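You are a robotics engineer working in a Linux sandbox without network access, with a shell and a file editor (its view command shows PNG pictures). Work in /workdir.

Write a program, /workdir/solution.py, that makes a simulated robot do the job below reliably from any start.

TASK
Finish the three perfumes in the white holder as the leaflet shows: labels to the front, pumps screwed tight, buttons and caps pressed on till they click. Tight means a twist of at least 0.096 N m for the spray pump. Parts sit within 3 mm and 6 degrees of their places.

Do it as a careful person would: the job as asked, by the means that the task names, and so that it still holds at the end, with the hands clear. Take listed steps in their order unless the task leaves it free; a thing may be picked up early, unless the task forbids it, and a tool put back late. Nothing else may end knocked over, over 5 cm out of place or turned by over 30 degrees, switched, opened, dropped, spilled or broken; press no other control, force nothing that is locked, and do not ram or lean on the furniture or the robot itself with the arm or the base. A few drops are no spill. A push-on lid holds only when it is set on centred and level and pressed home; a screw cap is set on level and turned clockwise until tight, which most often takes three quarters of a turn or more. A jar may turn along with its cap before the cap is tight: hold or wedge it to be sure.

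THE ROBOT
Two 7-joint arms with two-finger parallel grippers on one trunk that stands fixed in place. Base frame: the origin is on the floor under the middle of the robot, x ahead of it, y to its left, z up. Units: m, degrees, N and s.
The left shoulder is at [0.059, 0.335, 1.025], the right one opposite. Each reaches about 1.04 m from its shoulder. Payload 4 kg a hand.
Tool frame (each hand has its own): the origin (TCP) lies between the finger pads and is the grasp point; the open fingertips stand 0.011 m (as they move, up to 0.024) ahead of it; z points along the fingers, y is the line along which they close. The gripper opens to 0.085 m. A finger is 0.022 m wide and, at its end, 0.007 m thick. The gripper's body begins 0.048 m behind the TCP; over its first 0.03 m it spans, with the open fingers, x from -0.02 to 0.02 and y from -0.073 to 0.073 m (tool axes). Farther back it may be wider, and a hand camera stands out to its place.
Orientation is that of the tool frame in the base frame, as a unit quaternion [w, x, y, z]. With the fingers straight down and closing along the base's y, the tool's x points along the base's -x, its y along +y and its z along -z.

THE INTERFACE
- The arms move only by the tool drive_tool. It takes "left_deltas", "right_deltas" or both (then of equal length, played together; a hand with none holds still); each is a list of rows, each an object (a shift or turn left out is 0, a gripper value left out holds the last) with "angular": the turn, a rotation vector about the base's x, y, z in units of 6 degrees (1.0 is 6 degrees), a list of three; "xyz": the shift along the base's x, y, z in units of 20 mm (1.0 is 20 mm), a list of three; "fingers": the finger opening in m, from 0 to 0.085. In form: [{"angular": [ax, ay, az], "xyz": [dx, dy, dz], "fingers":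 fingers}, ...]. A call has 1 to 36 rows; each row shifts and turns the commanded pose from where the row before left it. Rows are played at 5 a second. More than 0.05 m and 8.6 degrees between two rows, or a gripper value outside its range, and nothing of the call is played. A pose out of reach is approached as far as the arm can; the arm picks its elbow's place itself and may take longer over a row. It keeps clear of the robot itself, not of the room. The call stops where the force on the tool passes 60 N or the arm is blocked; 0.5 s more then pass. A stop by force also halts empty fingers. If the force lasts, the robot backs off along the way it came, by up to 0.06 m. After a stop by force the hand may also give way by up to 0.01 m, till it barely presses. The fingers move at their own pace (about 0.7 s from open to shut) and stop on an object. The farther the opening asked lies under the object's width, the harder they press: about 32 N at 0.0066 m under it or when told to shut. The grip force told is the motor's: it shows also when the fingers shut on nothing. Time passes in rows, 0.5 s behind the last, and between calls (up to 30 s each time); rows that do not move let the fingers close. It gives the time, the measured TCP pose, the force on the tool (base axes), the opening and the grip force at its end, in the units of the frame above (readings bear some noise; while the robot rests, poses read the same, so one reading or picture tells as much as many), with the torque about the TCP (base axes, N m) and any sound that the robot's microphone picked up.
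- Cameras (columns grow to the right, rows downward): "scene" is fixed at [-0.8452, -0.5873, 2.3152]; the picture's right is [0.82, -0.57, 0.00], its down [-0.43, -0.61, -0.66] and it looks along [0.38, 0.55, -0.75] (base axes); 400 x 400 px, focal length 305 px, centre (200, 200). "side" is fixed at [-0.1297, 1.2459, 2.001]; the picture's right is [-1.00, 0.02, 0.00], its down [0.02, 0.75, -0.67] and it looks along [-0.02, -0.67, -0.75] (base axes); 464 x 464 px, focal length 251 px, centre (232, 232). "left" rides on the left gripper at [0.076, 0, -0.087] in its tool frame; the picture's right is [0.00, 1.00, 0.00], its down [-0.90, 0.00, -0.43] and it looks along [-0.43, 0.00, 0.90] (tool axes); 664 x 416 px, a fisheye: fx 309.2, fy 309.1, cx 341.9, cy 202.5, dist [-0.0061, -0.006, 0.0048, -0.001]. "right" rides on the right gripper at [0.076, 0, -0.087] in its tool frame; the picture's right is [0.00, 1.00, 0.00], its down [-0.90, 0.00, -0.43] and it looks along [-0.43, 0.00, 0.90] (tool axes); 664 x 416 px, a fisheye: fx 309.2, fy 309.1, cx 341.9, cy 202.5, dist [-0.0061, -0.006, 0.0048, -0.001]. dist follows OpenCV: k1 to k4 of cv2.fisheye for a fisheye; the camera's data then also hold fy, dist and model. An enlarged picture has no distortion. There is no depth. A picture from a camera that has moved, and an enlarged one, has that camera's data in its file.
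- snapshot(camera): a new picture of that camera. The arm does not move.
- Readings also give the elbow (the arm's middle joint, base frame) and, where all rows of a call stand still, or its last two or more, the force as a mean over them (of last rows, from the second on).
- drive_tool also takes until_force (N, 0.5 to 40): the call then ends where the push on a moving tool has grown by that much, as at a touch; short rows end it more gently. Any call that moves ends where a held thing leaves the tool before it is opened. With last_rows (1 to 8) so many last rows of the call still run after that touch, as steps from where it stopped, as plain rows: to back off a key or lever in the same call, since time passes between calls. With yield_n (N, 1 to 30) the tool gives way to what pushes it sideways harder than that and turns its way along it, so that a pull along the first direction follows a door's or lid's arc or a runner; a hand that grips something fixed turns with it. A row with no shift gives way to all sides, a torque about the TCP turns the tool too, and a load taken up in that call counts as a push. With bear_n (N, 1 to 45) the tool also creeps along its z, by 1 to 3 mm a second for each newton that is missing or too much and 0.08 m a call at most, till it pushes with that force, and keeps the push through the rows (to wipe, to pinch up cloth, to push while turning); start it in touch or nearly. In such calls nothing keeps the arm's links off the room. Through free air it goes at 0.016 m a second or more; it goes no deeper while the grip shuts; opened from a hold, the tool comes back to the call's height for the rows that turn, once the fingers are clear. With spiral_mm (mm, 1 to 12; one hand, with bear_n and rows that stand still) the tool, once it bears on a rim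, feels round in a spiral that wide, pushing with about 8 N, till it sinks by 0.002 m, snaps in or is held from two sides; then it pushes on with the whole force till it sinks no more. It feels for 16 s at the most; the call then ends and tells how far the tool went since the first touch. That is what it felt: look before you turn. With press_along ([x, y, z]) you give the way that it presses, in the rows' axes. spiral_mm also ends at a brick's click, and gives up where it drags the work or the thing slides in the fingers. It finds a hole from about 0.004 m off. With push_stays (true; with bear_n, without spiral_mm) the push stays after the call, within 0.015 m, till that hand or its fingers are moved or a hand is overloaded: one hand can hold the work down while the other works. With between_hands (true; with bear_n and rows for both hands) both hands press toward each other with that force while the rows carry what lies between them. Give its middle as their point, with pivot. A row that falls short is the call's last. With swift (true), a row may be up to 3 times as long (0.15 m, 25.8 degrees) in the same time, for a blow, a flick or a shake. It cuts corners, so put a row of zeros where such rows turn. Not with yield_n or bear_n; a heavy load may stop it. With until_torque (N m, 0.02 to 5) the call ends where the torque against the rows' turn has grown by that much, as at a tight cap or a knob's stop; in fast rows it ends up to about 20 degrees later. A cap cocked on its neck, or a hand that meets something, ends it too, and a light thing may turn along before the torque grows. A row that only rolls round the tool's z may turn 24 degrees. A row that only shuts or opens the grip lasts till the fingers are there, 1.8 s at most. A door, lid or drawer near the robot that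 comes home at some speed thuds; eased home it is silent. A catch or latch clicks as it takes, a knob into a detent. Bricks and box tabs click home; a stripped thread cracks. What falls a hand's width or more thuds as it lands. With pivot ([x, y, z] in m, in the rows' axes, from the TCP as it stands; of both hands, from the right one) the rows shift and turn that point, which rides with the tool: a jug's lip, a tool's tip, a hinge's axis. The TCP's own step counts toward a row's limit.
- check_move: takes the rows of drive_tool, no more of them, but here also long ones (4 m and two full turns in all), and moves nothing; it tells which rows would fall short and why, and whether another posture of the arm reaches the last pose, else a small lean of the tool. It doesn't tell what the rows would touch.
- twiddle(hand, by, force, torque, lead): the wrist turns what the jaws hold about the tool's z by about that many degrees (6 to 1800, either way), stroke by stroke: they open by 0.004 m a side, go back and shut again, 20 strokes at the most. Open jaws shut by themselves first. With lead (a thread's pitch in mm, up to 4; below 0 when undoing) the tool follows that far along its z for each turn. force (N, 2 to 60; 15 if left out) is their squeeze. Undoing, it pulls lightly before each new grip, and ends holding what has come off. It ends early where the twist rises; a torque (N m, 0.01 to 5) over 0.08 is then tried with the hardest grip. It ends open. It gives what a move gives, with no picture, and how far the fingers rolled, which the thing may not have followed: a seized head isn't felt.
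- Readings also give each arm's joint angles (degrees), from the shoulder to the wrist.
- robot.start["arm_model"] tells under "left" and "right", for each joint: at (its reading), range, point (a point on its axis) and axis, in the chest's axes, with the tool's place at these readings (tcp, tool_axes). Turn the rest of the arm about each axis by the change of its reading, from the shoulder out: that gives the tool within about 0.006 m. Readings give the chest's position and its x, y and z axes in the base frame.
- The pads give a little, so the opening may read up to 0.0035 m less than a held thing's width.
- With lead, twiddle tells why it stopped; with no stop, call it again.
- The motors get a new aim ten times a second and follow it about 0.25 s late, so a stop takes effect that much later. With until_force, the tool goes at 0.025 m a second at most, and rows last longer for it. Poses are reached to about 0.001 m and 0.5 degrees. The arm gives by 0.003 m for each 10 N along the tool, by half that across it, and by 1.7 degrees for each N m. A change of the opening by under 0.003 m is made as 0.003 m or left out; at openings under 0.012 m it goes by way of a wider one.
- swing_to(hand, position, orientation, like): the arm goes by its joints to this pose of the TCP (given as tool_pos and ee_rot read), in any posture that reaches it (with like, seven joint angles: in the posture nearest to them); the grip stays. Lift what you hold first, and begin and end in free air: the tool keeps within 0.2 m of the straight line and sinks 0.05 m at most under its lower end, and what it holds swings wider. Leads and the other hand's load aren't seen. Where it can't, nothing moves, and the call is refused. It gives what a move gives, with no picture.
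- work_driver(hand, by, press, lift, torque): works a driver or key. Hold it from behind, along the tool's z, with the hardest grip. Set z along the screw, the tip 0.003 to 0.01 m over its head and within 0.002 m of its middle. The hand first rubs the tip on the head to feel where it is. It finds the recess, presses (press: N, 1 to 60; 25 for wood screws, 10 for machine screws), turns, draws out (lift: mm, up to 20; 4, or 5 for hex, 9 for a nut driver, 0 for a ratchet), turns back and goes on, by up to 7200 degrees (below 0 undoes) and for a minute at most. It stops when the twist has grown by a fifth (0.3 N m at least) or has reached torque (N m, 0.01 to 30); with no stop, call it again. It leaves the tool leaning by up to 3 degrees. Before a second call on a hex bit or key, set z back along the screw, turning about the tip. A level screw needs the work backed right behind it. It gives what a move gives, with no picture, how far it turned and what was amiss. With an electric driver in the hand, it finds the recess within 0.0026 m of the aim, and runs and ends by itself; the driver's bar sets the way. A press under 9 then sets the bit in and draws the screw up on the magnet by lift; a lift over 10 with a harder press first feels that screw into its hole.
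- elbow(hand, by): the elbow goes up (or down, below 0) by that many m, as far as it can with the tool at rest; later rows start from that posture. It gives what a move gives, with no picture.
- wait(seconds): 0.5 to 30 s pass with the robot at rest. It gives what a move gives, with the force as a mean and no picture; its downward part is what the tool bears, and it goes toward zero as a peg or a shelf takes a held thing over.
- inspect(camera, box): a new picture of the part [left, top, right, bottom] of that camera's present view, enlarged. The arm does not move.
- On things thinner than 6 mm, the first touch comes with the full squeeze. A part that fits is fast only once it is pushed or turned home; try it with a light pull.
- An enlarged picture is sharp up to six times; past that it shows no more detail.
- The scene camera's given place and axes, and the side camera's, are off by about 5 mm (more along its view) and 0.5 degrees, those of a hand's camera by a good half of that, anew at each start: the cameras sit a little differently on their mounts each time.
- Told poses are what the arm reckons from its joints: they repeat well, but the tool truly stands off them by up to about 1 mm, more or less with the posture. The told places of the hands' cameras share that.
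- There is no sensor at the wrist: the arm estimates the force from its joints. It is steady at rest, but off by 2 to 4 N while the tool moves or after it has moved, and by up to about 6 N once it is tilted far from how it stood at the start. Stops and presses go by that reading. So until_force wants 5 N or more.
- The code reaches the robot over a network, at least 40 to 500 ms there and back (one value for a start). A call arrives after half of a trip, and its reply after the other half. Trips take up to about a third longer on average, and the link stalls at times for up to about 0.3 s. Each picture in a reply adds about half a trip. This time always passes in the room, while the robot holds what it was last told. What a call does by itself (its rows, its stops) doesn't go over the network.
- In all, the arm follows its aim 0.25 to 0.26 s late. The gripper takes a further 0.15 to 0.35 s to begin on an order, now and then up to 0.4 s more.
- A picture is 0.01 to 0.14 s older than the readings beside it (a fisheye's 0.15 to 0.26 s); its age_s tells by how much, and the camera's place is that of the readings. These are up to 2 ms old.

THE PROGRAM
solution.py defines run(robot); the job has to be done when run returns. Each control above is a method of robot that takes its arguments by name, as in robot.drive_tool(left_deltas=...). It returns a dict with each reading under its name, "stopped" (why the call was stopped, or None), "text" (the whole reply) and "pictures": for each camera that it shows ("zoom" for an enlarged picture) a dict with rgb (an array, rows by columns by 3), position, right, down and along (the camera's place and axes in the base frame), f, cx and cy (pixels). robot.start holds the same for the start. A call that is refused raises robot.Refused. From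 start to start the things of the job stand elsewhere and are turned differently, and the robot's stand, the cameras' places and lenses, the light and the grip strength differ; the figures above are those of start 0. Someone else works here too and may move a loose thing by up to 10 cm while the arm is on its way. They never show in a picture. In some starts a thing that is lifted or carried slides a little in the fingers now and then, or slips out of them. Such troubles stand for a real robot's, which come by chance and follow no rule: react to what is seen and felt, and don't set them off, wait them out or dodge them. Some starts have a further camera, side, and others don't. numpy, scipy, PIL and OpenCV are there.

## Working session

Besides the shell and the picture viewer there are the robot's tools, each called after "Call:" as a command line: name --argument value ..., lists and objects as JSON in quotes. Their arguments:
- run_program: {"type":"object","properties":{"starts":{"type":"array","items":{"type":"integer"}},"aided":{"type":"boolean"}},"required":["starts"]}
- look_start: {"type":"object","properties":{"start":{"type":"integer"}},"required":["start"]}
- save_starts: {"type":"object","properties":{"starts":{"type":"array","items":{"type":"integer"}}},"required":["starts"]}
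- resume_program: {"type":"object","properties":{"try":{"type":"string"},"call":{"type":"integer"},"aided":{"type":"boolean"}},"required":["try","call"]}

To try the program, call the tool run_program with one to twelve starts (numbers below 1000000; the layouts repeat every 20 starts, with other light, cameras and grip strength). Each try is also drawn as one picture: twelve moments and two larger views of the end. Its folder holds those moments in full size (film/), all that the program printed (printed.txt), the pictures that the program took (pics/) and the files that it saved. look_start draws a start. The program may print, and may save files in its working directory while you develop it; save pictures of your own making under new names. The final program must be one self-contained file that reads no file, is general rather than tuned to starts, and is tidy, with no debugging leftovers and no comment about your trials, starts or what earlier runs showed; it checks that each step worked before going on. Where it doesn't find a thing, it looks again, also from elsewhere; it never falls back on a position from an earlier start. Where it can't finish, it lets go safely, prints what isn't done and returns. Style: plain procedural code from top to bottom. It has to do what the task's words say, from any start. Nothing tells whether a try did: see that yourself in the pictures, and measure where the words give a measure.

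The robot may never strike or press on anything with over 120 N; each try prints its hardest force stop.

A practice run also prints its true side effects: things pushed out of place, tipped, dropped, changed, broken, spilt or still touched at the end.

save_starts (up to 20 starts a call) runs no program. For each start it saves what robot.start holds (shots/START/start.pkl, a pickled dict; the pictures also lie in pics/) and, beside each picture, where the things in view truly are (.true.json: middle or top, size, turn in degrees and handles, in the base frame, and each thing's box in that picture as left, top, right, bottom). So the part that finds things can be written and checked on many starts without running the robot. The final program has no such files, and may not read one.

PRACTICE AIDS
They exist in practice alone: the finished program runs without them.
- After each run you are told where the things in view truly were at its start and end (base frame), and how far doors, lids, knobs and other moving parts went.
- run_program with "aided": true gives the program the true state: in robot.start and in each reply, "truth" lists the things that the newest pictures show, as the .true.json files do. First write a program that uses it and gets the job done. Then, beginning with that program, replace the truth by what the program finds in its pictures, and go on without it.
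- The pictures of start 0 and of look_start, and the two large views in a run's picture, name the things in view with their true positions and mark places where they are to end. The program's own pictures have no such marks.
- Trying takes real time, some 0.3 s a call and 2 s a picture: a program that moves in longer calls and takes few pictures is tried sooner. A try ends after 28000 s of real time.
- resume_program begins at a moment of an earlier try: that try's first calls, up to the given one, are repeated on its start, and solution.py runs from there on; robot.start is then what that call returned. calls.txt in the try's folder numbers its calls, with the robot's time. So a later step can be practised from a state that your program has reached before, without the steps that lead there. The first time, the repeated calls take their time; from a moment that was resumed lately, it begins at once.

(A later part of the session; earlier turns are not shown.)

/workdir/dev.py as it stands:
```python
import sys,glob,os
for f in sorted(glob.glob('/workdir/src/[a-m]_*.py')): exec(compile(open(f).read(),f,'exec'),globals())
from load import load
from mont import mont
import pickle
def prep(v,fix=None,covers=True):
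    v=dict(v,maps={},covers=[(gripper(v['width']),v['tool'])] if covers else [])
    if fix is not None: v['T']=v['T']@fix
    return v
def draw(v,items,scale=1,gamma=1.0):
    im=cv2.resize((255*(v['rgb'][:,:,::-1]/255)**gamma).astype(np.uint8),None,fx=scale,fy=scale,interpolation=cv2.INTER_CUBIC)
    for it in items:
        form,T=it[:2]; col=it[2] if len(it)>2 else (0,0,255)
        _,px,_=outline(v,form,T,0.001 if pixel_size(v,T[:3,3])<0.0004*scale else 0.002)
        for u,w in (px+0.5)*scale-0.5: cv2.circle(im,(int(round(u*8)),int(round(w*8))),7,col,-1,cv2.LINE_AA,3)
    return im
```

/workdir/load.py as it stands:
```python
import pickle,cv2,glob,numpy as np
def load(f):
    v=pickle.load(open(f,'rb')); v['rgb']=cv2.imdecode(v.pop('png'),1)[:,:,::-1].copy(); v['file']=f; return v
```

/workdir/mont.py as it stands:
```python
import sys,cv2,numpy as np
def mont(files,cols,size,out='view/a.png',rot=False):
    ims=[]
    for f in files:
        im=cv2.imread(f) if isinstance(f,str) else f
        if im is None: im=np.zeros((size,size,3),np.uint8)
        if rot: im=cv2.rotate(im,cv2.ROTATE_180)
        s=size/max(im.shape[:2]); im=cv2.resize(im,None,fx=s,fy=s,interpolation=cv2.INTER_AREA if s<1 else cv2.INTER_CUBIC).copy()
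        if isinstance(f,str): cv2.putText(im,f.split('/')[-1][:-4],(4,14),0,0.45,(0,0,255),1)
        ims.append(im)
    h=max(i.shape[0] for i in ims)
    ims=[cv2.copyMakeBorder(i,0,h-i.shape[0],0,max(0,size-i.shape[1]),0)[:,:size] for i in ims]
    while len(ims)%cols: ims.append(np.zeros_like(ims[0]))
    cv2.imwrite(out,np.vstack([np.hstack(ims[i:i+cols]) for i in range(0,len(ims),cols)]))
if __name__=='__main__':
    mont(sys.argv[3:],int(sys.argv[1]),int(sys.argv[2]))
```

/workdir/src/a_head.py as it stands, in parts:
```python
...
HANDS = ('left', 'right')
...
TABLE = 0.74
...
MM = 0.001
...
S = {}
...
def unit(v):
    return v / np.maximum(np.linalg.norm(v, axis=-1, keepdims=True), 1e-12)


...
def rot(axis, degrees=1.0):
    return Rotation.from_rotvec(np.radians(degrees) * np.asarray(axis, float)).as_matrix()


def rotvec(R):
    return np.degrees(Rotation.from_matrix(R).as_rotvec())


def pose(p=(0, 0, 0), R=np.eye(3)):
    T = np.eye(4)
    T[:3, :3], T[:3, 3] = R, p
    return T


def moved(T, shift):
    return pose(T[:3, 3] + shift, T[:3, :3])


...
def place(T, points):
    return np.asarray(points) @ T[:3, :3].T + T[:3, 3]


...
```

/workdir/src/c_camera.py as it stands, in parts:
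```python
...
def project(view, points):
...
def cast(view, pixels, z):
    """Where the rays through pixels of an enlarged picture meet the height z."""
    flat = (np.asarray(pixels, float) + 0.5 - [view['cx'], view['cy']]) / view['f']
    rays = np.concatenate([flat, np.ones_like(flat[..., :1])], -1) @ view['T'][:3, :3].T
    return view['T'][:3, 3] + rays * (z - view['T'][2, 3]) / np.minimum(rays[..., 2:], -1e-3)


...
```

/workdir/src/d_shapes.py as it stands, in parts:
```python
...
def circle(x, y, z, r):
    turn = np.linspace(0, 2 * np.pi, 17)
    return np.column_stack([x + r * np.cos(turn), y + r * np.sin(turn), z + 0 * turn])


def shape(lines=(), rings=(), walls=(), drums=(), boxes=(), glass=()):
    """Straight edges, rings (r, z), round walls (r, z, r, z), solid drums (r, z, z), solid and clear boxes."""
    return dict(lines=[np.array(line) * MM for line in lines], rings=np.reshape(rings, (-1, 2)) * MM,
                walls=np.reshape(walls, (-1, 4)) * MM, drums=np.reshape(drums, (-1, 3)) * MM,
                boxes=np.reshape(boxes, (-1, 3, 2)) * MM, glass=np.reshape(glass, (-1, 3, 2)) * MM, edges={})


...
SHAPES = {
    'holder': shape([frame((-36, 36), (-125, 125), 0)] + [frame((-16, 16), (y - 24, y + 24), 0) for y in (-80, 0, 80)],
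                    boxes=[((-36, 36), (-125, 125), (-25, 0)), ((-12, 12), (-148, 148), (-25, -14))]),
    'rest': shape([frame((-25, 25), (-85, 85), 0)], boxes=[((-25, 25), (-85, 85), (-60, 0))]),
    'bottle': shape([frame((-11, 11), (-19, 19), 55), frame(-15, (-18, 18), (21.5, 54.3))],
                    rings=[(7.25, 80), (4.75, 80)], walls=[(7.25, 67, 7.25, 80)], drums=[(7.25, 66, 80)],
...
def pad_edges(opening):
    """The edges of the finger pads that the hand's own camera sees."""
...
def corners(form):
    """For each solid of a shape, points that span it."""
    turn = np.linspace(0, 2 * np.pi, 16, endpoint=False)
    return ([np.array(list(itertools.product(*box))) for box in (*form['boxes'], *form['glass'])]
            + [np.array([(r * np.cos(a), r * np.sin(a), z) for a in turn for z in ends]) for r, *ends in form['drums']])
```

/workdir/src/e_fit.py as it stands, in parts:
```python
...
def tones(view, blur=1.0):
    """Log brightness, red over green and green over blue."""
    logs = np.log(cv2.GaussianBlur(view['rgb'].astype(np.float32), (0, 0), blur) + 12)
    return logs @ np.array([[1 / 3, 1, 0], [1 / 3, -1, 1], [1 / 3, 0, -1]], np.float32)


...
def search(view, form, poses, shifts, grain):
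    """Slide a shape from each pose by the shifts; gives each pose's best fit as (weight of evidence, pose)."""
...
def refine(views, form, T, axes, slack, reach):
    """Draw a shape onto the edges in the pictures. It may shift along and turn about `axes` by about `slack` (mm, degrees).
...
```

Call:
run_program --starts '[0,1,2,3,4,5,6,7,8,9]'

```text
start 0: the program ran to its end; ended at 50 s after 37 calls; force stops 0; side effects: none; picture: runs/019_start0/film.png
truly, at the start (base frame, m): square bottle middle [0.78, 0.209, 0.78], turned -178.0 degrees; square bottle middle [0.613, 0.537, 0.78], turned -172.0 degrees; square bottle middle [0.611, 0.6, 0.78], turned 16.0 degrees; spray pump middle [0.539, -0.154, 0.787], turned -94.0 degrees; spray button middle [0.545, 0.279, 0.748], turned -57.0 degrees; tall overcap middle [0.668, -0.116, 0.756], turned 134.0 degrees; spray pump middle [0.579, 0.067, 0.757], turned -81.0 degrees; spray button middle [0.569, 0.167, 0.748], turned -61.0 degrees; tall overcap middle [0.683, 0.026, 0.756], turned 174.0 degrees; spray pump middle [0.543, -0.096, 0.787], turned -94.0 degrees; spray button middle [0.616, 0.24, 0.746], turned 130.0 degrees; tall overcap middle [0.745, -0.093, 0.756], turned -113.0 degrees; pump rest middle [0.543, -0.096, 0.77], turned -94.0 degrees
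truly, at the end (base frame, m): square bottle middle [0.78, 0.209, 0.78], turned -178.0 degrees; square bottle middle [0.613, 0.537, 0.78], turned -172.0 degrees; square bottle middle [0.611, 0.6, 0.78], turned 16.0 degrees; spray pump middle [0.539, -0.154, 0.787], turned -94.0 degrees; spray button middle [0.545, 0.279, 0.748], turned -57.0 degrees; tall overcap middle [0.668, -0.116, 0.756], turned 134.0 degrees; spray pump middle [0.579, 0.067, 0.757], turned -81.0 degrees; spray button middle [0.569, 0.167, 0.748], turned -61.0 degrees; tall overcap middle [0.683, 0.026, 0.756], turned 174.0 degrees; spray pump middle [0.543, -0.096, 0.787], turned -94.0 degrees; spray button middle [0.616, 0.24, 0.746], turned 130.0 degrees; tall overcap middle [0.745, -0.093, 0.756], turned -113.0 degrees; pressure gauge middle [0.605, 0.715, 0.766], turned -90.0 degrees; gauge rest middle [0.605, 0.715, 0.748], turned -90.0 degrees

start 1: the program ran to its end; ended at 65 s after 40 calls; force stops 0; side effects: none; picture: runs/019_start1/film.png
truly, at the start (base frame, m): square bottle middle [0.594, 0.376, 0.78], turned 89.0 degrees; square bottle middle [0.656, 0.229, 0.78], turned -69.0 degrees; square bottle middle [0.665, 0.315, 0.78], turned 93.0 degrees; spray pump middle [0.586, -0.343, 0.787], turned -104.0 degrees; spray button middle [0.636, -0.116, 0.746], turned -5.0 degrees; tall overcap middle [0.754, -0.147, 0.756], turned -142.0 degrees; spray pump middle [0.636, -0.166, 0.758], turned -43.0 degrees; spray button middle [0.57, -0.09, 0.746], turned 136.0 degrees; tall overcap middle [0.515, -0.326, 0.756], turned 110.0 degrees; spray pump middle [0.599, -0.287, 0.787], turned -104.0 degrees; spray button middle [0.577, 0.127, 0.748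], turned -68.0 degrees; tall overcap middle [0.768, 0.1, 0.756], turned -11.0 degrees; pump rest middle [0.599, -0.287, 0.77], turned -104.0 degrees
truly, at the end (base frame, m): square bottle middle [0.594, 0.376, 0.78], turned 89.0 degrees; square bottle middle [0.656, 0.229, 0.78], turned -69.0 degrees; square bottle middle [0.665, 0.315, 0.78], turned 93.0 degrees; spray pump middle [0.586, -0.343, 0.787], turned -104.0 degrees; spray button middle [0.636, -0.116, 0.746], turned -5.0 degrees; tall overcap middle [0.754, -0.147, 0.756], turned -142.0 degrees; spray pump middle [0.636, -0.166, 0.758], turned -43.0 degrees; spray button middle [0.57, -0.09, 0.746], turned 136.0 degrees; tall overcap middle [0.515, -0.326, 0.756], turned 110.0 degrees; spray pump middle [0.599, -0.287, 0.787], turned -104.0 degrees; spray button middle [0.577, 0.127, 0.748], turned -68.0 degrees; tall overcap middle [0.768, 0.1, 0.756], turned -11.0 degrees; pressure gauge middle [0.605, 0.515, 0.766], turned -90.0 degrees; gauge rest middle [0.605, 0.515, 0.748], turned -90.0 degrees; pump rest middle [0.599, -0.287, 0.77], turned -104.0 degrees; inlet frame middle [0.565, 0.65, 0.746], turned -90.0 degrees

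start 2: the program ran to its end; ended at 51 s after 40 calls; force stops 0; side effects: none; picture: runs/019_start2/film.png
truly, at the start (base frame, m): square bottle middle [0.749, -0.01, 0.78], turned -27.0 degrees; square bottle middle [0.767, 0.228, 0.78], turned -146.0 degrees; square bottle middle [0.625, 0.101, 0.78], turned 157.0 degrees; spray pump middle [0.556, -0.469, 0.787], turned -85.0 degrees; spray button middle [0.619, -0.065, 0.748], turned -61.0 degrees; tall overcap middle [0.723, -0.275, 0.756], turned -152.0 degrees; spray pump middle [0.547, -0.212, 0.757], turned -130.0 degrees; spray button middle [0.531, -0.128, 0.746], turned -128.0 degrees; tall overcap middle [0.722, -0.404, 0.756], turned -61.0 degrees; spray pump middle [0.582, -0.279, 0.758], turned -59.0 degrees; spray button middle [0.566, -0.015, 0.748], turned -66.0 degrees; tall overcap middle [0.809, -0.12, 0.756], turned 58.0 degrees; pump rest middle [0.55, -0.411, 0.77], turned -85.0 degrees
truly, at the end (base frame, m): square bottle middle [0.749, -0.01, 0.78], turned -27.0 degrees; square bottle middle [0.767, 0.228, 0.78], turned -146.0 degrees; square bottle middle [0.625, 0.101, 0.78], turned 157.0 degrees; spray pump middle [0.556, -0.469, 0.787], turned -85.0 degrees; spray button middle [0.619, -0.065, 0.748], turned -61.0 degrees; tall overcap middle [0.723, -0.275, 0.756], turned -152.0 degrees; spray pump middle [0.547, -0.212, 0.757], turned -130.0 degrees; spray button middle [0.531, -0.128, 0.746], turned -128.0 degrees; tall overcap middle [0.722, -0.404, 0.756], turned -61.0 degrees; spray pump middle [0.582, -0.279, 0.758], turned -59.0 degrees; spray button middle [0.566, -0.015, 0.748], turned -66.0 degrees; tall overcap middle [0.809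, -0.12, 0.756], turned 58.0 degrees; pump rest middle [0.55, -0.411, 0.77], turned -85.0 degrees; pressure gauge middle [0.605, 0.415, 0.766], turned -90.0 degrees; gauge rest middle [0.605, 0.415, 0.748], turned -90.0 degrees; inlet frame middle [0.565, 0.55, 0.746], turned -90.0 degrees

start 3: the program ran to its end; ended at 53 s after 39 calls; force stops 0; side effects: none; picture: runs/019_start3/film.png
truly, at the start (base frame, m): square bottle middle [0.696, 0.337, 0.78], turned 88.0 degrees; square bottle middle [0.546, 0.304, 0.78], turned -63.0 degrees; square bottle middle [0.617, 0.282, 0.78], turned 119.0 degrees; spray pump middle [0.597, -0.247, 0.787], turned -112.0 degrees; spray button middle [0.592, 0.129, 0.748], turned -84.0 degrees; tall overcap middle [0.731, -0.198, 0.756], turned 82.0 degrees; spray pump middle [0.58, -0.068, 0.757], turned -69.0 degrees; spray button middle [0.664, -0.061, 0.746], turned -61.0 degrees; tall overcap middle [0.519, -0.276, 0.756], turned 146.0 degrees; spray pump middle [0.618, -0.193, 0.787], turned -112.0 degrees; spray button middle [0.558, 0.192, 0.746], turned 80.0 degrees; tall overcap middle [0.603, 0.012, 0.756], turned -169.0 degrees; pump rest middle [0.618, -0.193, 0.77], turned -112.0 degrees; pressure gauge middle [0.605, 0.615, 0.766], turned -90.0 degrees; gauge rest middle [0.605, 0.615, 0.748], turned -90.0 degrees
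truly, at the end (base frame, m): square bottle middle [0.696, 0.337, 0.78], turned 88.0 degrees; square bottle middle [0.546, 0.304, 0.78], turned -63.0 degrees; square bottle middle [0.617, 0.282, 0.78], turned 119.0 degrees; spray pump middle [0.597, -0.247, 0.787], turned -112.0 degrees; spray button middle [0.592, 0.129, 0.748], turned -84.0 degrees; tall overcap middle [0.731, -0.198, 0.756], turned 82.0 degrees; spray pump middle [0.58, -0.068, 0.757], turned -69.0 degrees; spray button middle [0.664, -0.061, 0.746], turned -61.0 degrees; tall overcap middle [0.519, -0.276, 0.756], turned 146.0 degrees; spray pump middle [0.618, -0.193, 0.787], turned -112.0 degrees; spray button middle [0.558, 0.192, 0.746], turned 80.0 degrees; tall overcap middle [0.603, 0.012, 0.756], turned -169.0 degrees; pressure gauge middle [0.605, 0.615, 0.766], turned -90.0 degrees; gauge rest middle [0.605, 0.615, 0.748], turned -90.0 degrees; pump rest middle [0.618, -0.193, 0.77], turned -112.0 degrees; inlet frame middle [0.565, 0.75, 0.746], turned -90.0 degrees

start 4: the program ran to its end; ended at 48 s after 40 calls; force stops 0; side effects: none; picture: runs/019_start4/film.png
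truly, at the start (base frame, m): square bottle middle [0.519, 0.209, 0.78], turned 19.0 degrees; square bottle middle [0.686, 0.263, 0.78], turned -63.0 degrees; square bottle middle [0.816, 0.166, 0.78], turned 60.0 degrees; spray pump middle [0.725, -0.356, 0.758], turned 49.0 degrees; spray button middle [0.569, -0.046, 0.746], turned -95.0 degrees; tall overcap middle [0.669, -0.385, 0.756], turned -35.0 degrees; spray pump middle [0.649, -0.219, 0.787], turned -64.0 degrees; spray button middle [0.532, -0.107, 0.746], turned 81.0 degrees; tall overcap middle [0.534, -0.237, 0.756], turned 43.0 degrees; spray pump middle [0.674, -0.272, 0.787], turned -64.0 degrees; spray button middle [0.563, 0.034, 0.746], turned -87.0 degrees; tall overcap middle [0.748, -0.135, 0.756], turned -54.0 degrees; pump rest middle [0.674, -0.272, 0.77], turned -64.0 degrees; pressure gauge middle [0.605, 0.465, 0.766], turned -90.0 degrees; gauge rest middle [0.605, 0.465, 0.748], turned -90.0 degrees
truly, at the end (base frame, m): square bottle middle [0.519, 0.209, 0.78], turned 19.0 degrees; square bottle middle [0.686, 0.263, 0.78], turned -63.0 degrees; square bottle middle [0.816, 0.166, 0.78], turned 60.0 degrees; spray pump middle [0.725, -0.356, 0.758], turned 49.0 degrees; spray button middle [0.569, -0.046, 0.746], turned -95.0 degrees; tall overcap middle [0.669, -0.385, 0.756], turned -35.0 degrees; spray pump middle [0.649, -0.219, 0.787], turned -64.0 degrees; spray button middle [0.532, -0.107, 0.746], turned 81.0 degrees; tall overcap middle [0.534, -0.237, 0.756], turned 43.0 degrees; spray pump middle [0.674, -0.272, 0.787], turned -64.0 degrees; spray button middle [0.563, 0.034, 0.746], turned -87.0 degrees; tall overcap middle [0.748, -0.135, 0.756], turned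 -54.0 degrees; pressure gauge middle [0.605, 0.465, 0.766], turned -90.0 degrees; gauge rest middle [0.605, 0.465, 0.748], turned -90.0 degrees; inlet frame middle [0.565, 0.6, 0.746], turned -90.0 degrees; inlet frame middle [0.655, 0.6, 0.746], turned -90.0 degrees

start 5: the program ran to its end; ended at 61 s after 40 calls; force stops 0; side effects: none; picture: runs/019_start5/film.png
truly, at the start (base frame, m): square bottle middle [0.854, 0.311, 0.78], turned 103.0 degrees; square bottle middle [0.66, 0.29, 0.78], turned -148.0 degrees; square bottle middle [0.524, 0.246, 0.78], turned 124.0 degrees; spray pump middle [0.609, -0.321, 0.757], turned -135.0 degrees; spray button middle [0.61, 0.196, 0.748], turned -68.0 degrees; tall overcap middle [0.711, -0.19, 0.756], turned -121.0 degrees; spray pump middle [0.56, -0.097, 0.758], turned -153.0 degrees; spray button middle [0.594, 0.061, 0.748], turned -58.0 degrees; tall overcap middle [0.635, -0.167, 0.756], turned -109.0 degrees; spray pump middle [0.568, -0.194, 0.787], turned -87.0 degrees; spray button middle [0.536, 0.057, 0.746], turned 71.0 degrees; tall overcap middle [0.546, -0.036, 0.756], turned -163.0 degrees; pump rest middle [0.568, -0.194, 0.77], turned -87.0 degrees; leaflet middle [0.856, -0.02, 0.873], turned -90.0 degrees
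truly, at the end (base frame, m): square bottle middle [0.854, 0.311, 0.78], turned 103.0 degrees; square bottle middle [0.66, 0.29, 0.78], turned -148.0 degrees; square bottle middle [0.524, 0.246, 0.78], turned 124.0 degrees; spray pump middle [0.609, -0.321, 0.757], turned -135.0 degrees; spray button middle [0.61, 0.196, 0.748], turned -68.0 degrees; tall overcap middle [0.711, -0.19, 0.756], turned -121.0 degrees; spray pump middle [0.56, -0.097, 0.758], turned -153.0 degrees; spray button middle [0.594, 0.061, 0.748], turned -58.0 degrees; tall overcap middle [0.635, -0.167, 0.756], turned -109.0 degrees; spray pump middle [0.568, -0.194, 0.787], turned -87.0 degrees; spray button middle [0.536, 0.057, 0.746], turned 71.0 degrees; tall overcap middle [0.546, -0.036, 0.756], turned -163.0 degrees; pressure gauge middle [0.605, 0.565, 0.766], turned -90.0 degrees; gauge rest middle [0.605, 0.565, 0.748], turned -90.0 degrees; pump rest middle [0.568, -0.194, 0.77], turned -87.0 degrees; inlet frame middle [0.565, 0.7, 0.746], turned -90.0 degrees

start 6: the program ran to its end; ended at 48 s after 38 calls; force stops 0; side effects: none; picture: runs/019_start6/film.png
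truly, at the start (base frame, m): square bottle middle [0.748, 0.225, 0.78], turned 44.0 degrees; square bottle middle [0.597, 0.259, 0.78], turned -19.0 degrees; square bottle middle [0.577, 0.059, 0.78], turned -162.0 degrees; spray pump middle [0.554, -0.403, 0.787], turned -95.0 degrees; spray button middle [0.516, -0.034, 0.748], turned -104.0 degrees; tall overcap middle [0.649, -0.321, 0.756], turned -5.0 degrees; spray pump middle [0.589, -0.185, 0.757], turned -137.0 degrees; spray button middle [0.541, -0.072, 0.748], turned -92.0 degrees; tall overcap middle [0.726, -0.348, 0.756], turned -18.0 degrees; spray pump middle [0.56, -0.345, 0.787], turned -95.0 degrees; spray button middle [0.674, 0.204, 0.746], turned -78.0 degrees; tall overcap middle [0.691, -0.218, 0.756], turned -139.0 degrees; pump rest middle [0.56, -0.345, 0.77], turned -95.0 degrees
truly, at the end (base frame, m): square bottle middle [0.748, 0.225, 0.78], turned 44.0 degrees; square bottle middle [0.597, 0.259, 0.78], turned -19.0 degrees; square bottle middle [0.577, 0.059, 0.78], turned -162.0 degrees; spray pump middle [0.554, -0.403, 0.787], turned -95.0 degrees; spray button middle [0.516, -0.034, 0.748], turned -104.0 degrees; tall overcap middle [0.649, -0.321, 0.756], turned -5.0 degrees; spray pump middle [0.589, -0.185, 0.757], turned -137.0 degrees; spray button middle [0.541, -0.072, 0.748], turned -92.0 degrees; tall overcap middle [0.726, -0.348, 0.756], turned -18.0 degrees; spray pump middle [0.56, -0.345, 0.787], turned -95.0 degrees; spray button middle [0.674, 0.204, 0.746], turned -78.0 degrees; tall overcap middle [0.691, -0.218, 0.756], turned -139.0 degrees; pressure gauge middle [0.605, 0.465, 0.766], turned -90.0 degrees; pump rest middle [0.56, -0.345, 0.77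], turned -95.0 degrees; gauge rest middle [0.605, 0.465, 0.748], turned -90.0 degrees; inlet frame middle [0.565, 0.6, 0.746], turned -90.0 degrees

start 7: the program ran to its end; ended at 55 s after 40 calls; force stops 0; side effects: none; picture: runs/019_start7/film.png
truly, at the start (base frame, m): square bottle middle [0.779, 0.298, 0.78], turned 178.0 degrees; square bottle middle [0.718, 0.228, 0.78], turned -17.0 degrees; square bottle middle [0.544, 0.147, 0.78], turned -79.0 degrees; spray pump middle [0.658, -0.327, 0.787], turned -87.0 degrees; spray button middle [0.544, 0.091, 0.746], turned 179.0 degrees; tall overcap middle [0.604, -0.104, 0.756], turned 113.0 degrees; spray pump middle [0.554, -0.217, 0.758], turned 170.0 degrees; spray button middle [0.52, 0.05, 0.746], turned 52.0 degrees; tall overcap middle [0.757, -0.339, 0.756], turned 127.0 degrees; spray pump middle [0.655, -0.269, 0.787], turned -87.0 degrees; spray button middle [0.586, 0.025, 0.746], turned -27.0 degrees; tall overcap middle [0.744, -0.189, 0.756], turned 38.0 degrees; pump rest middle [0.655, -0.269, 0.77], turned -87.0 degrees
truly, at the end (base frame, m): square bottle middle [0.779, 0.298, 0.78], turned 178.0 degrees; square bottle middle [0.718, 0.228, 0.78], turned -17.0 degrees; square bottle middle [0.544, 0.147, 0.78], turned -79.0 degrees; spray pump middle [0.658, -0.327, 0.787], turned -87.0 degrees; spray button middle [0.544, 0.091, 0.746], turned 179.0 degrees; tall overcap middle [0.604, -0.104, 0.756], turned 113.0 degrees; spray pump middle [0.554, -0.217, 0.758], turned 170.0 degrees; spray button middle [0.52, 0.05, 0.746], turned 52.0 degrees; tall overcap middle [0.757, -0.339, 0.756], turned 127.0 degrees; spray pump middle [0.655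, -0.269, 0.787], turned -87.0 degrees; spray button middle [0.586, 0.025, 0.746], turned -27.0 degrees; tall overcap middle [0.744, -0.189, 0.756], turned 38.0 degrees; pressure gauge middle [0.605, 0.515, 0.766], turned -90.0 degrees; gauge rest middle [0.605, 0.515, 0.748], turned -90.0 degrees; pump rest middle [0.655, -0.269, 0.77], turned -87.0 degrees; inlet frame middle [0.565, 0.65, 0.746], turned -90.0 degrees

start 8: the program ran to its end; ended at 51 s after 38 calls; force stops 0; side effects: none; picture: runs/019_start8/film.png
truly, at the start (base frame, m): square bottle middle [0.634, 0.322, 0.78], turned 36.0 degrees; square bottle middle [0.764, 0.147, 0.78], turned 118.0 degrees; square bottle middle [0.698, 0.439, 0.78], turned -97.0 degrees; spray pump middle [0.547, -0.272, 0.787], turned -96.0 degrees; spray button middle [0.562, 0.101, 0.746], turned 100.0 degrees; tall overcap middle [0.755, -0.205, 0.756], turned -127.0 degrees; spray pump middle [0.616, 0.05, 0.758], turned -63.0 degrees; spray button middle [0.543, 0.038, 0.746], turned -98.0 degrees; tall overcap middle [0.625, -0.031, 0.756], turned -28.0 degrees; spray pump middle [0.553, -0.214, 0.787], turned -96.0 degrees; spray button middle [0.596, 0.196, 0.746], turned 39.0 degrees; tall overcap middle [0.51, 0.09, 0.756], turned -120.0 degrees; pump rest middle [0.553, -0.214, 0.77], turned -96.0 degrees
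truly, at the end (base frame, m): square bottle middle [0.634, 0.322, 0.78], turned 36.0 degrees; square bottle middle [0.764, 0.147, 0.78], turned 118.0 degrees; square bottle middle [0.698, 0.439, 0.78], turned -97.0 degrees; spray pump middle [0.547, -0.272, 0.787], turned -96.0 degrees; spray button middle [0.562, 0.101, 0.746], turned 100.0 degrees; tall overcap middle [0.755, -0.205, 0.756], turned -127.0 degrees; spray pump middle [0.616, 0.05, 0.758], turned -63.0 degrees; spray button middle [0.543, 0.038, 0.746], turned -98.0 degrees; tall overcap middle [0.625, -0.031, 0.756], turned -28.0 degrees; spray pump middle [0.553, -0.214, 0.787], turned -96.0 degrees; spray button middle [0.596, 0.196, 0.746], turned 39.0 degrees; tall overcap middle [0.51, 0.09, 0.756], turned -120.0 degrees; pressure gauge middle [0.605, 0.615, 0.766], turned -90.0 degrees; gauge rest middle [0.605, 0.615, 0.748], turned -90.0 degrees; pump rest middle [0.553, -0.214, 0.77], turned -96.0 degrees; inlet frame middle [0.565, 0.75, 0.746], turned -90.0 degrees

start 9: the program ran to its end; ended at 52 s after 40 calls; force stops 0; side effects: none; picture: runs/019_start9/film.png
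truly, at the start (base frame, m): square bottle middle [0.65, 0.378, 0.78], turned 139.0 degrees; square bottle middle [0.751, 0.238, 0.78], turned 16.0 degrees; square bottle middle [0.711, 0.301, 0.78], turned -35.0 degrees; spray pump middle [0.586, -0.392, 0.757], turned -16.0 degrees; spray button middle [0.522, 0.048, 0.746], turned 93.0 degrees; tall overcap middle [0.72, -0.288, 0.756], turned 8.0 degrees; spray pump middle [0.554, -0.109, 0.758], turned 158.0 degrees; spray button middle [0.612, -0.039, 0.748], turned -93.0 degrees; tall overcap middle [0.509, -0.368, 0.756], turned -173.0 degrees; spray pump middle [0.589, -0.277, 0.787], turned -95.0 degrees; spray button middle [0.632, 0.221, 0.746], turned -155.0 degrees; tall overcap middle [0.652, -0.124, 0.756], turned -59.0 degrees; pump rest middle [0.589, -0.277, 0.77], turned -95.0 degrees; pressure gauge middle [0.605, 0.515, 0.766], turned -90.0 degrees; gauge rest middle [0.605, 0.515, 0.748], turned -90.0 degrees
truly, at the end (base frame, m): square bottle middle [0.65, 0.378, 0.78], turned 139.0 degrees; square bottle middle [0.751, 0.238, 0.78], turned 16.0 degrees; square bottle middle [0.711, 0.301, 0.78], turned -35.0 degrees; spray pump middle [0.586, -0.392, 0.757], turned -16.0 degrees; spray button middle [0.522, 0.048, 0.746], turned 93.0 degrees; tall overcap middle [0.72, -0.288, 0.756], turned 8.0 degrees; spray pump middle [0.554, -0.109, 0.758], turned 158.0 degrees; spray button middle [0.612, -0.039, 0.748], turned -93.0 degrees; tall overcap middle [0.509, -0.368, 0.756], turned -173.0 degrees; spray pump middle [0.589, -0.277, 0.787], turned -95.0 degrees; spray button middle [0.632, 0.221, 0.746], turned -155.0 degrees; tall overcap middle [0.652, -0.124, 0.756], turned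 -59.0 degrees; pressure gauge middle [0.605, 0.515, 0.766], turned -90.0 degrees; gauge rest middle [0.605, 0.515, 0.748], turned -90.0 degrees; pump rest middle [0.589, -0.277, 0.77], turned -95.0 degrees; inlet frame middle [0.565, 0.65, 0.746], turned -90.0 degrees
```

```bash
cd /workdir && cat >> src/e_fit.py <<'EOF'


def calibrate(hand, view):
    """Find how a hand's camera really sits on its mount from a picture of the open fingers."""
    form, camera, grid = pad_edges(view['width']), view['T'], np.arange(-6, 6.1, 0.5) * MM
    view = dict(view, covers=[])
    shifts = np.array(list(itertools.product(grid, grid))) @ camera[:3, :2].T
    poses = [moved(view['tool'], depth * MM * camera[:3, 2]) for depth in range(-12, 13, 2)]
    T = search(view, form, poses, shifts, 0.0006)[0][1]
    T, clear, _ = refine([view], form, T, camera, (4, 4, 6, 0.35, 0.35, 0.35), 0.0015)
    S['fix'][hand] = S['fix'][hand] @ np.linalg.inv(camera) @ view['tool'] @ np.linalg.inv(T) @ camera
    return clear
EOF
cat > data.py <<'EOF'
from dev import *
import json
def tiles(s,run='019'):
    vs=[load(f) for f in sorted(glob.glob(f'runs/{run}_start{s}/v*.pkl'))]
    S['fix']={h:np.eye(4) for h in HANDS}; info=[]
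    for h in HANDS:
        v=[v for v in vs if v['tag']=='finger' and v['hand']==h][0]
        c=calibrate(h,prep(v)); info.append((h,round(c,2),np.round(S['fix'][h][:3,3]*1000,1).tolist(),np.round(rotvec(S['fix'][h][:3,:3]),2).tolist()))
    return [prep(v,S['fix'][v['hand']]) for v in vs if v['tag']=='tile'],info
def truth(s):
    out={}
    for f in glob.glob(f'shots/{s%20}/pics/*.true.json'):
        for t in json.load(open(f))['things']: out[(t['name'],tuple(t['centre']))]=t
    return list(out.values())
SETS=[(s,'019') for s in range(10)]+[(s,'008') for s in (10,13,16)]
if __name__=='__main__':
    for s,r in SETS:
        vs,info=tiles(s,r); print(s,info,len(truth(s)))
        pickle.dump([{k:x for k,x in v.items() if k not in('maps','covers')} for v in vs],open(f'/tmp/tiles{s}.pkl','wb'))
def cached(s): return [prep(v) for v in pickle.load(open(f'/tmp/tiles{s}.pkl','rb'))]
EOF
python3 data.py
cat > t1.py <<'EOF'
from data import *
ims=[]
for s in (2,4,5,8):
    vs=cached(s); ims+=[v['rgb'][:,:,::-1] for v in vs[2:]]
mont(ims,4,490)
EOF
python3 t1.py
```

```text
0 [('left', np.float64(0.9), [1.7, -1.9, -3.9], [0.04, 0.02, -0.19]), ('right', np.float64(0.89), [-3.4, -2.2, 1.4], [0.02, -0.15, -0.24])] 13
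1 [('left', np.float64(0.87), [2.6, 0.6, 8.9], [0.14, -0.06, -0.05]), ('right', np.float64(0.84), [2.1, 1.1, -1.8], [0.01, 0.03, 0.0])] 13
2 [('left', np.float64(0.89), [-4.9, -0.0, 1.1], [0.03, 0.08, 0.08]), ('right', np.float64(0.89), [-1.4, 0.4, 2.6], [0.03, -0.02, -0.25])] 13
3 [('left', np.float64(0.88), [-2.1, 2.5, 4.4], [-0.02, 0.08, -0.01]), ('right', np.float64(0.87), [1.5, 2.7, 6.5], [0.06, -0.14, 0.13])] 15
4 [('left', np.float64(0.85), [-0.5, -0.9, 4.4], [0.03, -0.04, -0.01]), ('right', np.float64(0.87), [-0.4, 0.6, -3.3], [-0.03, -0.17, -0.04])] 15
5 [('left', np.float64(0.9), [-2.7, 2.4, -3.7], [-0.1, -0.03, 0.05]), ('right', np.float64(0.9), [-4.6, -1.6, 2.6], [0.03, 0.03, -0.02])] 14
6 [('left', np.float64(0.85), [1.0, 3.0, -7.9], [-0.04, -0.08, -0.1]), ('right', np.float64(0.89), [-0.9, -1.5, 1.4], [0.12, -0.2, -0.18])] 13
7 [('left', np.float64(0.91), [0.7, 3.4, -1.1], [-0.05, -0.06, -0.06]), ('right', np.float64(0.94), [1.5, -0.3, 4.4], [0.03, 0.15, 0.05])] 13
8 [('left', np.float64(0.86), [0.7, 0.5, 2.9], [0.06, -0.29, -0.36]), ('right', np.float64(0.89), [0.3, -0.0, 2.1], [0.07, -0.11, 0.22])] 13
9 [('left', np.float64(0.88), [-0.7, -0.8, 1.7], [0.01, 0.13, 0.2]), ('right', np.float64(0.76), [-0.6, 2.0, 8.4], [-0.02, 0.03, 0.03])] 15
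10 [('left', np.float64(0.86), [-2.2, 2.8, 7.1], [-0.06, 0.1, 0.14]), ('right', np.float64(0.92), [-0.9, 0.4, -1.1], [0.04, 0.18, 0.17])] 13
13 [('left', np.float64(0.91), [-0.2, 1.0, 4.6], [-0.01, -0.02, 0.01]), ('right', np.float64(0.86), [1.3, -1.6, 1.9], [-0.0, 0.0, -0.11])] 13
16 [('left', np.float64(0.89), [0.1, -0.0, -4.2], [-0.01, -0.22, -0.22]), ('right', np.float64(0.89), [-1.7, 3.8, 0.4], [0.09, -0.0, 0.11])] 15
```

View /workdir/view/a.png

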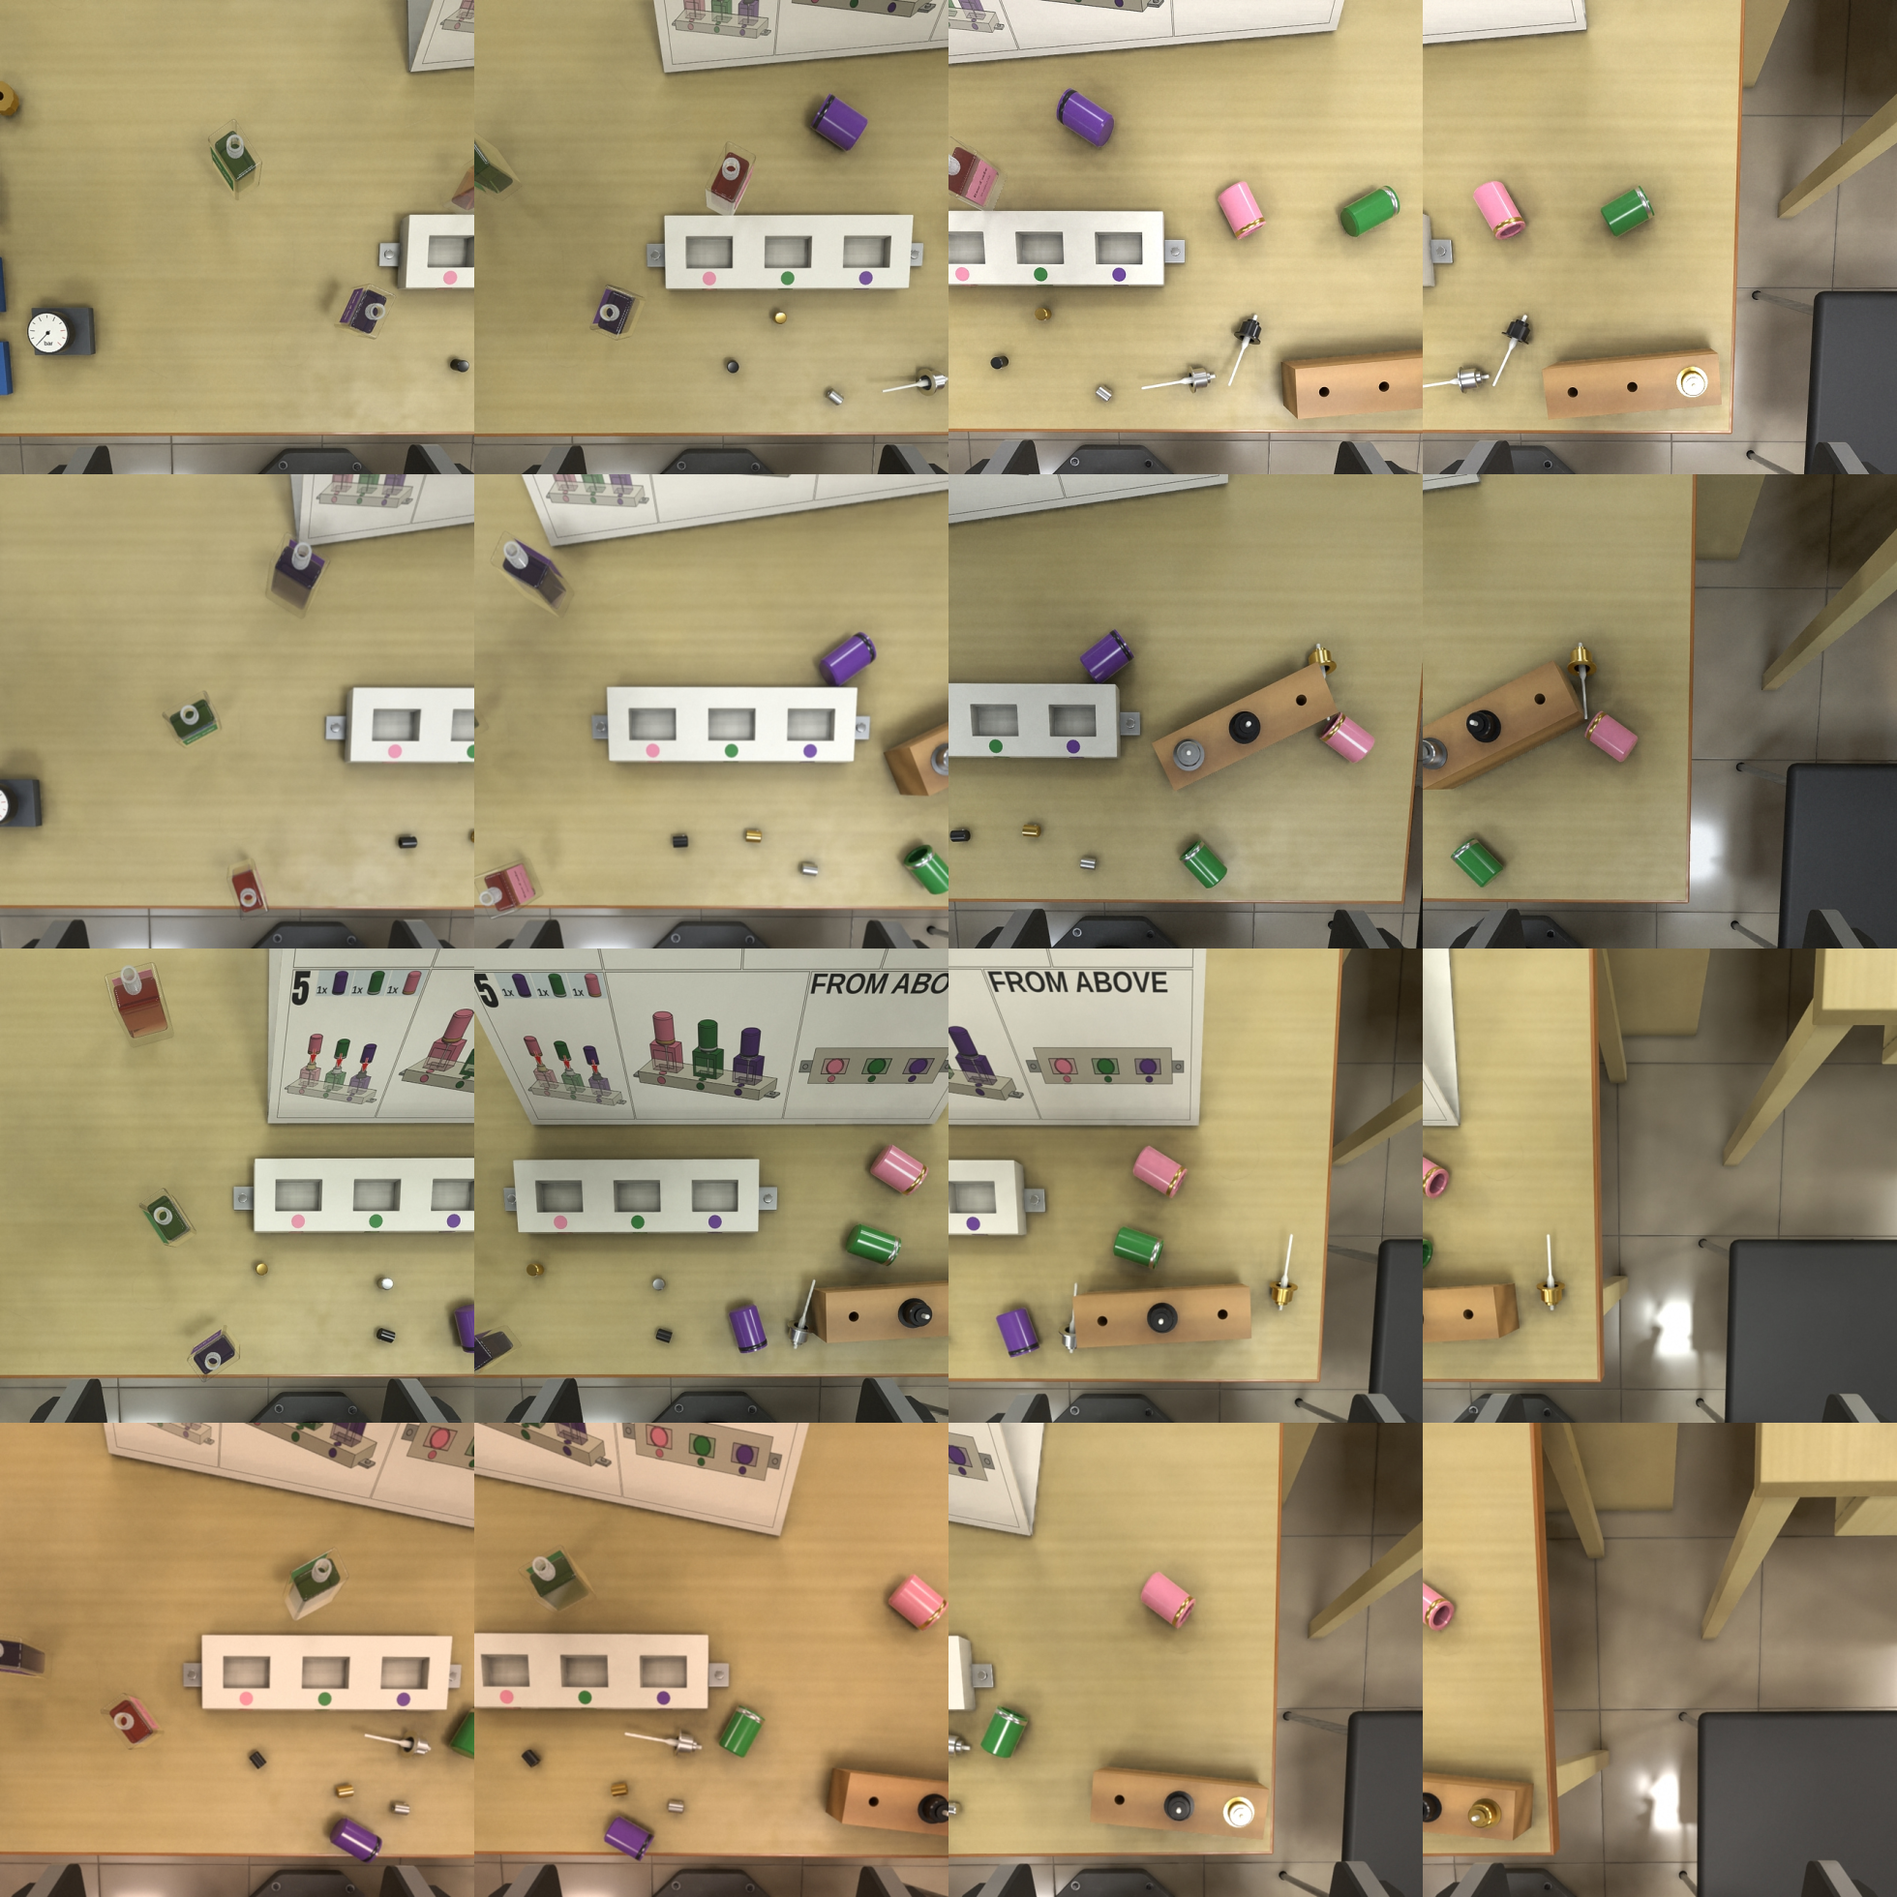

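```bash
cd /workdir && cat > src/f_find.py <<'EOF'


# ------------------------------------------------------------ finding things

def pixel_grid(view):
    return np.moveaxis(np.indices(view['rgb'].shape[:2])[::-1], 0, -1)


def learn_table(hand, views):
    """The table's hue as this hand's camera shows it."""
    samples = []
    for view in views:
        x, y, _ = np.moveaxis(cast(view, pixel_grid(view), TABLE), -1, 0)
        samples.append(tones(view)[(0.5 < x) & (x < 0.8) & (-0.15 < y) & (y < 0.5)])
    S['table hue'][hand] = np.median(np.vstack(samples), 0)[1:]


def shades(view):
    """Each pixel's tone against the table's."""
    if 'shades' not in view['maps']:
        tone = tones(view, 1.2) - np.float32([0, *S['table hue'][view['hand']]])
        alike = np.linalg.norm(tone[..., 1:], axis=-1) < 0.08
        tone[..., 0] -= np.median(tone[alike, 0]) if alike.sum() > 2000 else np.percentile(tone[..., 0], 70)
        view['maps']['shades'] = tone
    return view['maps']['shades']


def silhouette(view, form, T, grow=0):
    mask = np.zeros(view['rgb'].shape[:2], np.uint8)
    for points in corners(form):
        points = place(T, points)
        points = points[(points - view['T'][:3, 3]) @ view['T'][:3, 2] > 0.02]
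        if len(points) > 2:
            cv2.fillConvexPoly(mask, cv2.convexHull(np.round(project(view, points)).astype(np.int32)), 1)
    kernel = cv2.getStructuringElement(cv2.MORPH_ELLIPSE, (2 * abs(grow) + 1,) * 2)
    return (cv2.dilate if grow > 0 else cv2.erode)(mask, kernel) > 0
EOF
cat >> data.py <<'EOF'
def setup(s):
    vs=cached(s); S['table hue']={}
    for h in HANDS: learn_table(h,[v for v in vs if v['hand']==h])
    return vs
def axis_pose(c,d,half):
    d=unit(np.array(d,float)); x=unit(Z-d*d[2]); return pose(np.array(c)-half*d,np.column_stack([x,np.cross(d,x),d]))
def true_poses(s):
    out=[]
    for t in truth(s):
        c=np.array(t['centre']); n=t['name']; h=rot(Z,t['yaw'])@X
        if n=='square bottle': out.append(('bottle',[pose([*c[:2],TABLE],rot(Z,t['yaw']+90))]))
        if n=='pump rest': out.append(('rest',[pose([*c[:2],0.8],rot(Z,t['yaw']+90))]))
        if n=='tall overcap': out.append(('cap',[axis_pose([*c[:2],TABLE+0.0161],-h,0.023)]))
        if n=='spray button': out.append(('button',[axis_pose([*c[:2],TABLE+0.0065],h,0.008) if t['tilt']>45 else pose([*c[:2],TABLE])]))
        if n=='spray pump':
            if t['tilt']<45: out.append(('collar',[pose([*c[:2],0.8])]))
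            else: out.append(('pump',[axis_pose(c,rot(Z,a)@rot(Y,14.5)@X,-0.013) for a in range(0,360,5)]))
    return out
EOF
cat > t2.py <<'EOF'
from data import *
np.set_printoptions(precision=2,suppress=True,linewidth=200)
rows={}
FIT={}
for s,_ in SETS:
    vs=setup(s); FIT[s]=[]
    for kind,Ts in true_poses(s):
        form=SHAPES[kind]
        seen=[v for v in vs if (abs(project(v,Ts[0][:3,3])-332)<300).all()]
        if not seen: print('unseen',s,kind); continue
        T=Ts[0]
        if len(Ts)>1:
            g=np.arange(-3,3.1,1)*MM; sh=np.array([(a,b,0) for a in g for b in g])
            T=max((search(v,form,Ts,sh,0.001)[0] for v in seen),key=lambda r:r[0])[1]
        T2,cl,ev=refine(seen,form,T,pose(T[:3,3]),(3,3,0.5,0,0,5),0.002)
        FIT[s].append((kind,T2))
        col=[np.median(shades(v)[silhouette(v,form if kind not in('bottle',) else shape(boxes=[((-11,11),(-19,19),(45,55))]),T2,-1)],0) for v in seen]
        rows.setdefault(kind,[]).append((s,np.round((T2-T)[:3,3]*1000,1),round(cl,2),round(ev,3),np.array(col)))
pickle.dump(FIT,open('/tmp/fit.pkl','wb'))
for k,r in rows.items():
    print(k,'d mean',np.mean([x[1] for x in r],0),'sd',np.std([x[1] for x in r],0),'clear',np.percentile([x[2] for x in r],[0,10,50,100]),'ev',np.percentile([x[3] for x in r],[0,10,50,100]))
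# scatter
W=640
ims=[]
for kinds in (('cap','bottle','rest'),('button','collar','pump')):
  for ax in ((1,2),(2,0)):
    im=np.full((W,W,3),255,np.uint8)
    sc=W/3.2
    for g in np.arange(-1.5,1.6,0.5):
        p=int(W/2+g*sc); cv2.line(im,(p,0),(p,W),(220,220,220)); cv2.line(im,(0,p),(W,p),(220,220,220)); cv2.putText(im,str(g),(p,W-5),0,0.4,(0,0,0)); cv2.putText(im,str(-g),(2,p),0,0.4,(0,0,0))
    for k,c in zip(kinds,((0,0,255),(0,160,0),(255,0,0))):
        for r in rows[k]:
            pts=[(int(W/2+x[ax[0]]*sc),int(W/2-x[ax[1]]*sc)) for x in r[4]]
            for p in pts: cv2.circle(im,p,2,c,-1)
    ims.append(im)
mont(ims,2,W)
EOF
time python3 t2.py
```

```text
bottle d mean [-0.52  0.09 -0.03] sd [0.85 0.61 0.1 ] clear [0.   0.   0.42 0.68] ev [0.   0.   0.07 0.22]
collar d mean [-0.55  0.03  0.04] sd [0.81 0.58 0.15] clear [0.   0.   0.55 0.67] ev [0.   0.   0.09 0.27]
button d mean [-0.38  0.16  0.  ] sd [0.84 0.79 0.05] clear [0.   0.   0.31 0.7 ] ev [-0.01 -0.    0.    0.08]
cap d mean [-0.33  0.21 -0.07] sd [0.71 0.71 0.2 ] clear [0.   0.   0.48 0.68] ev [-0.02  0.    0.09  0.29]
pump d mean [ 0.06 -0.07  0.01] sd [0.25 0.36 0.29] clear [0.   0.   0.44 0.57] ev [-0.01  0.    0.07  0.21]
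rest d mean [-0.33  0.01  0.06] sd [0.88 0.57 0.27] clear [0.   0.   0.56 0.73] ev [0.   0.   0.13 0.28]
real	0m19.803s
user	0m19.167s
sys	0m0.836s
```

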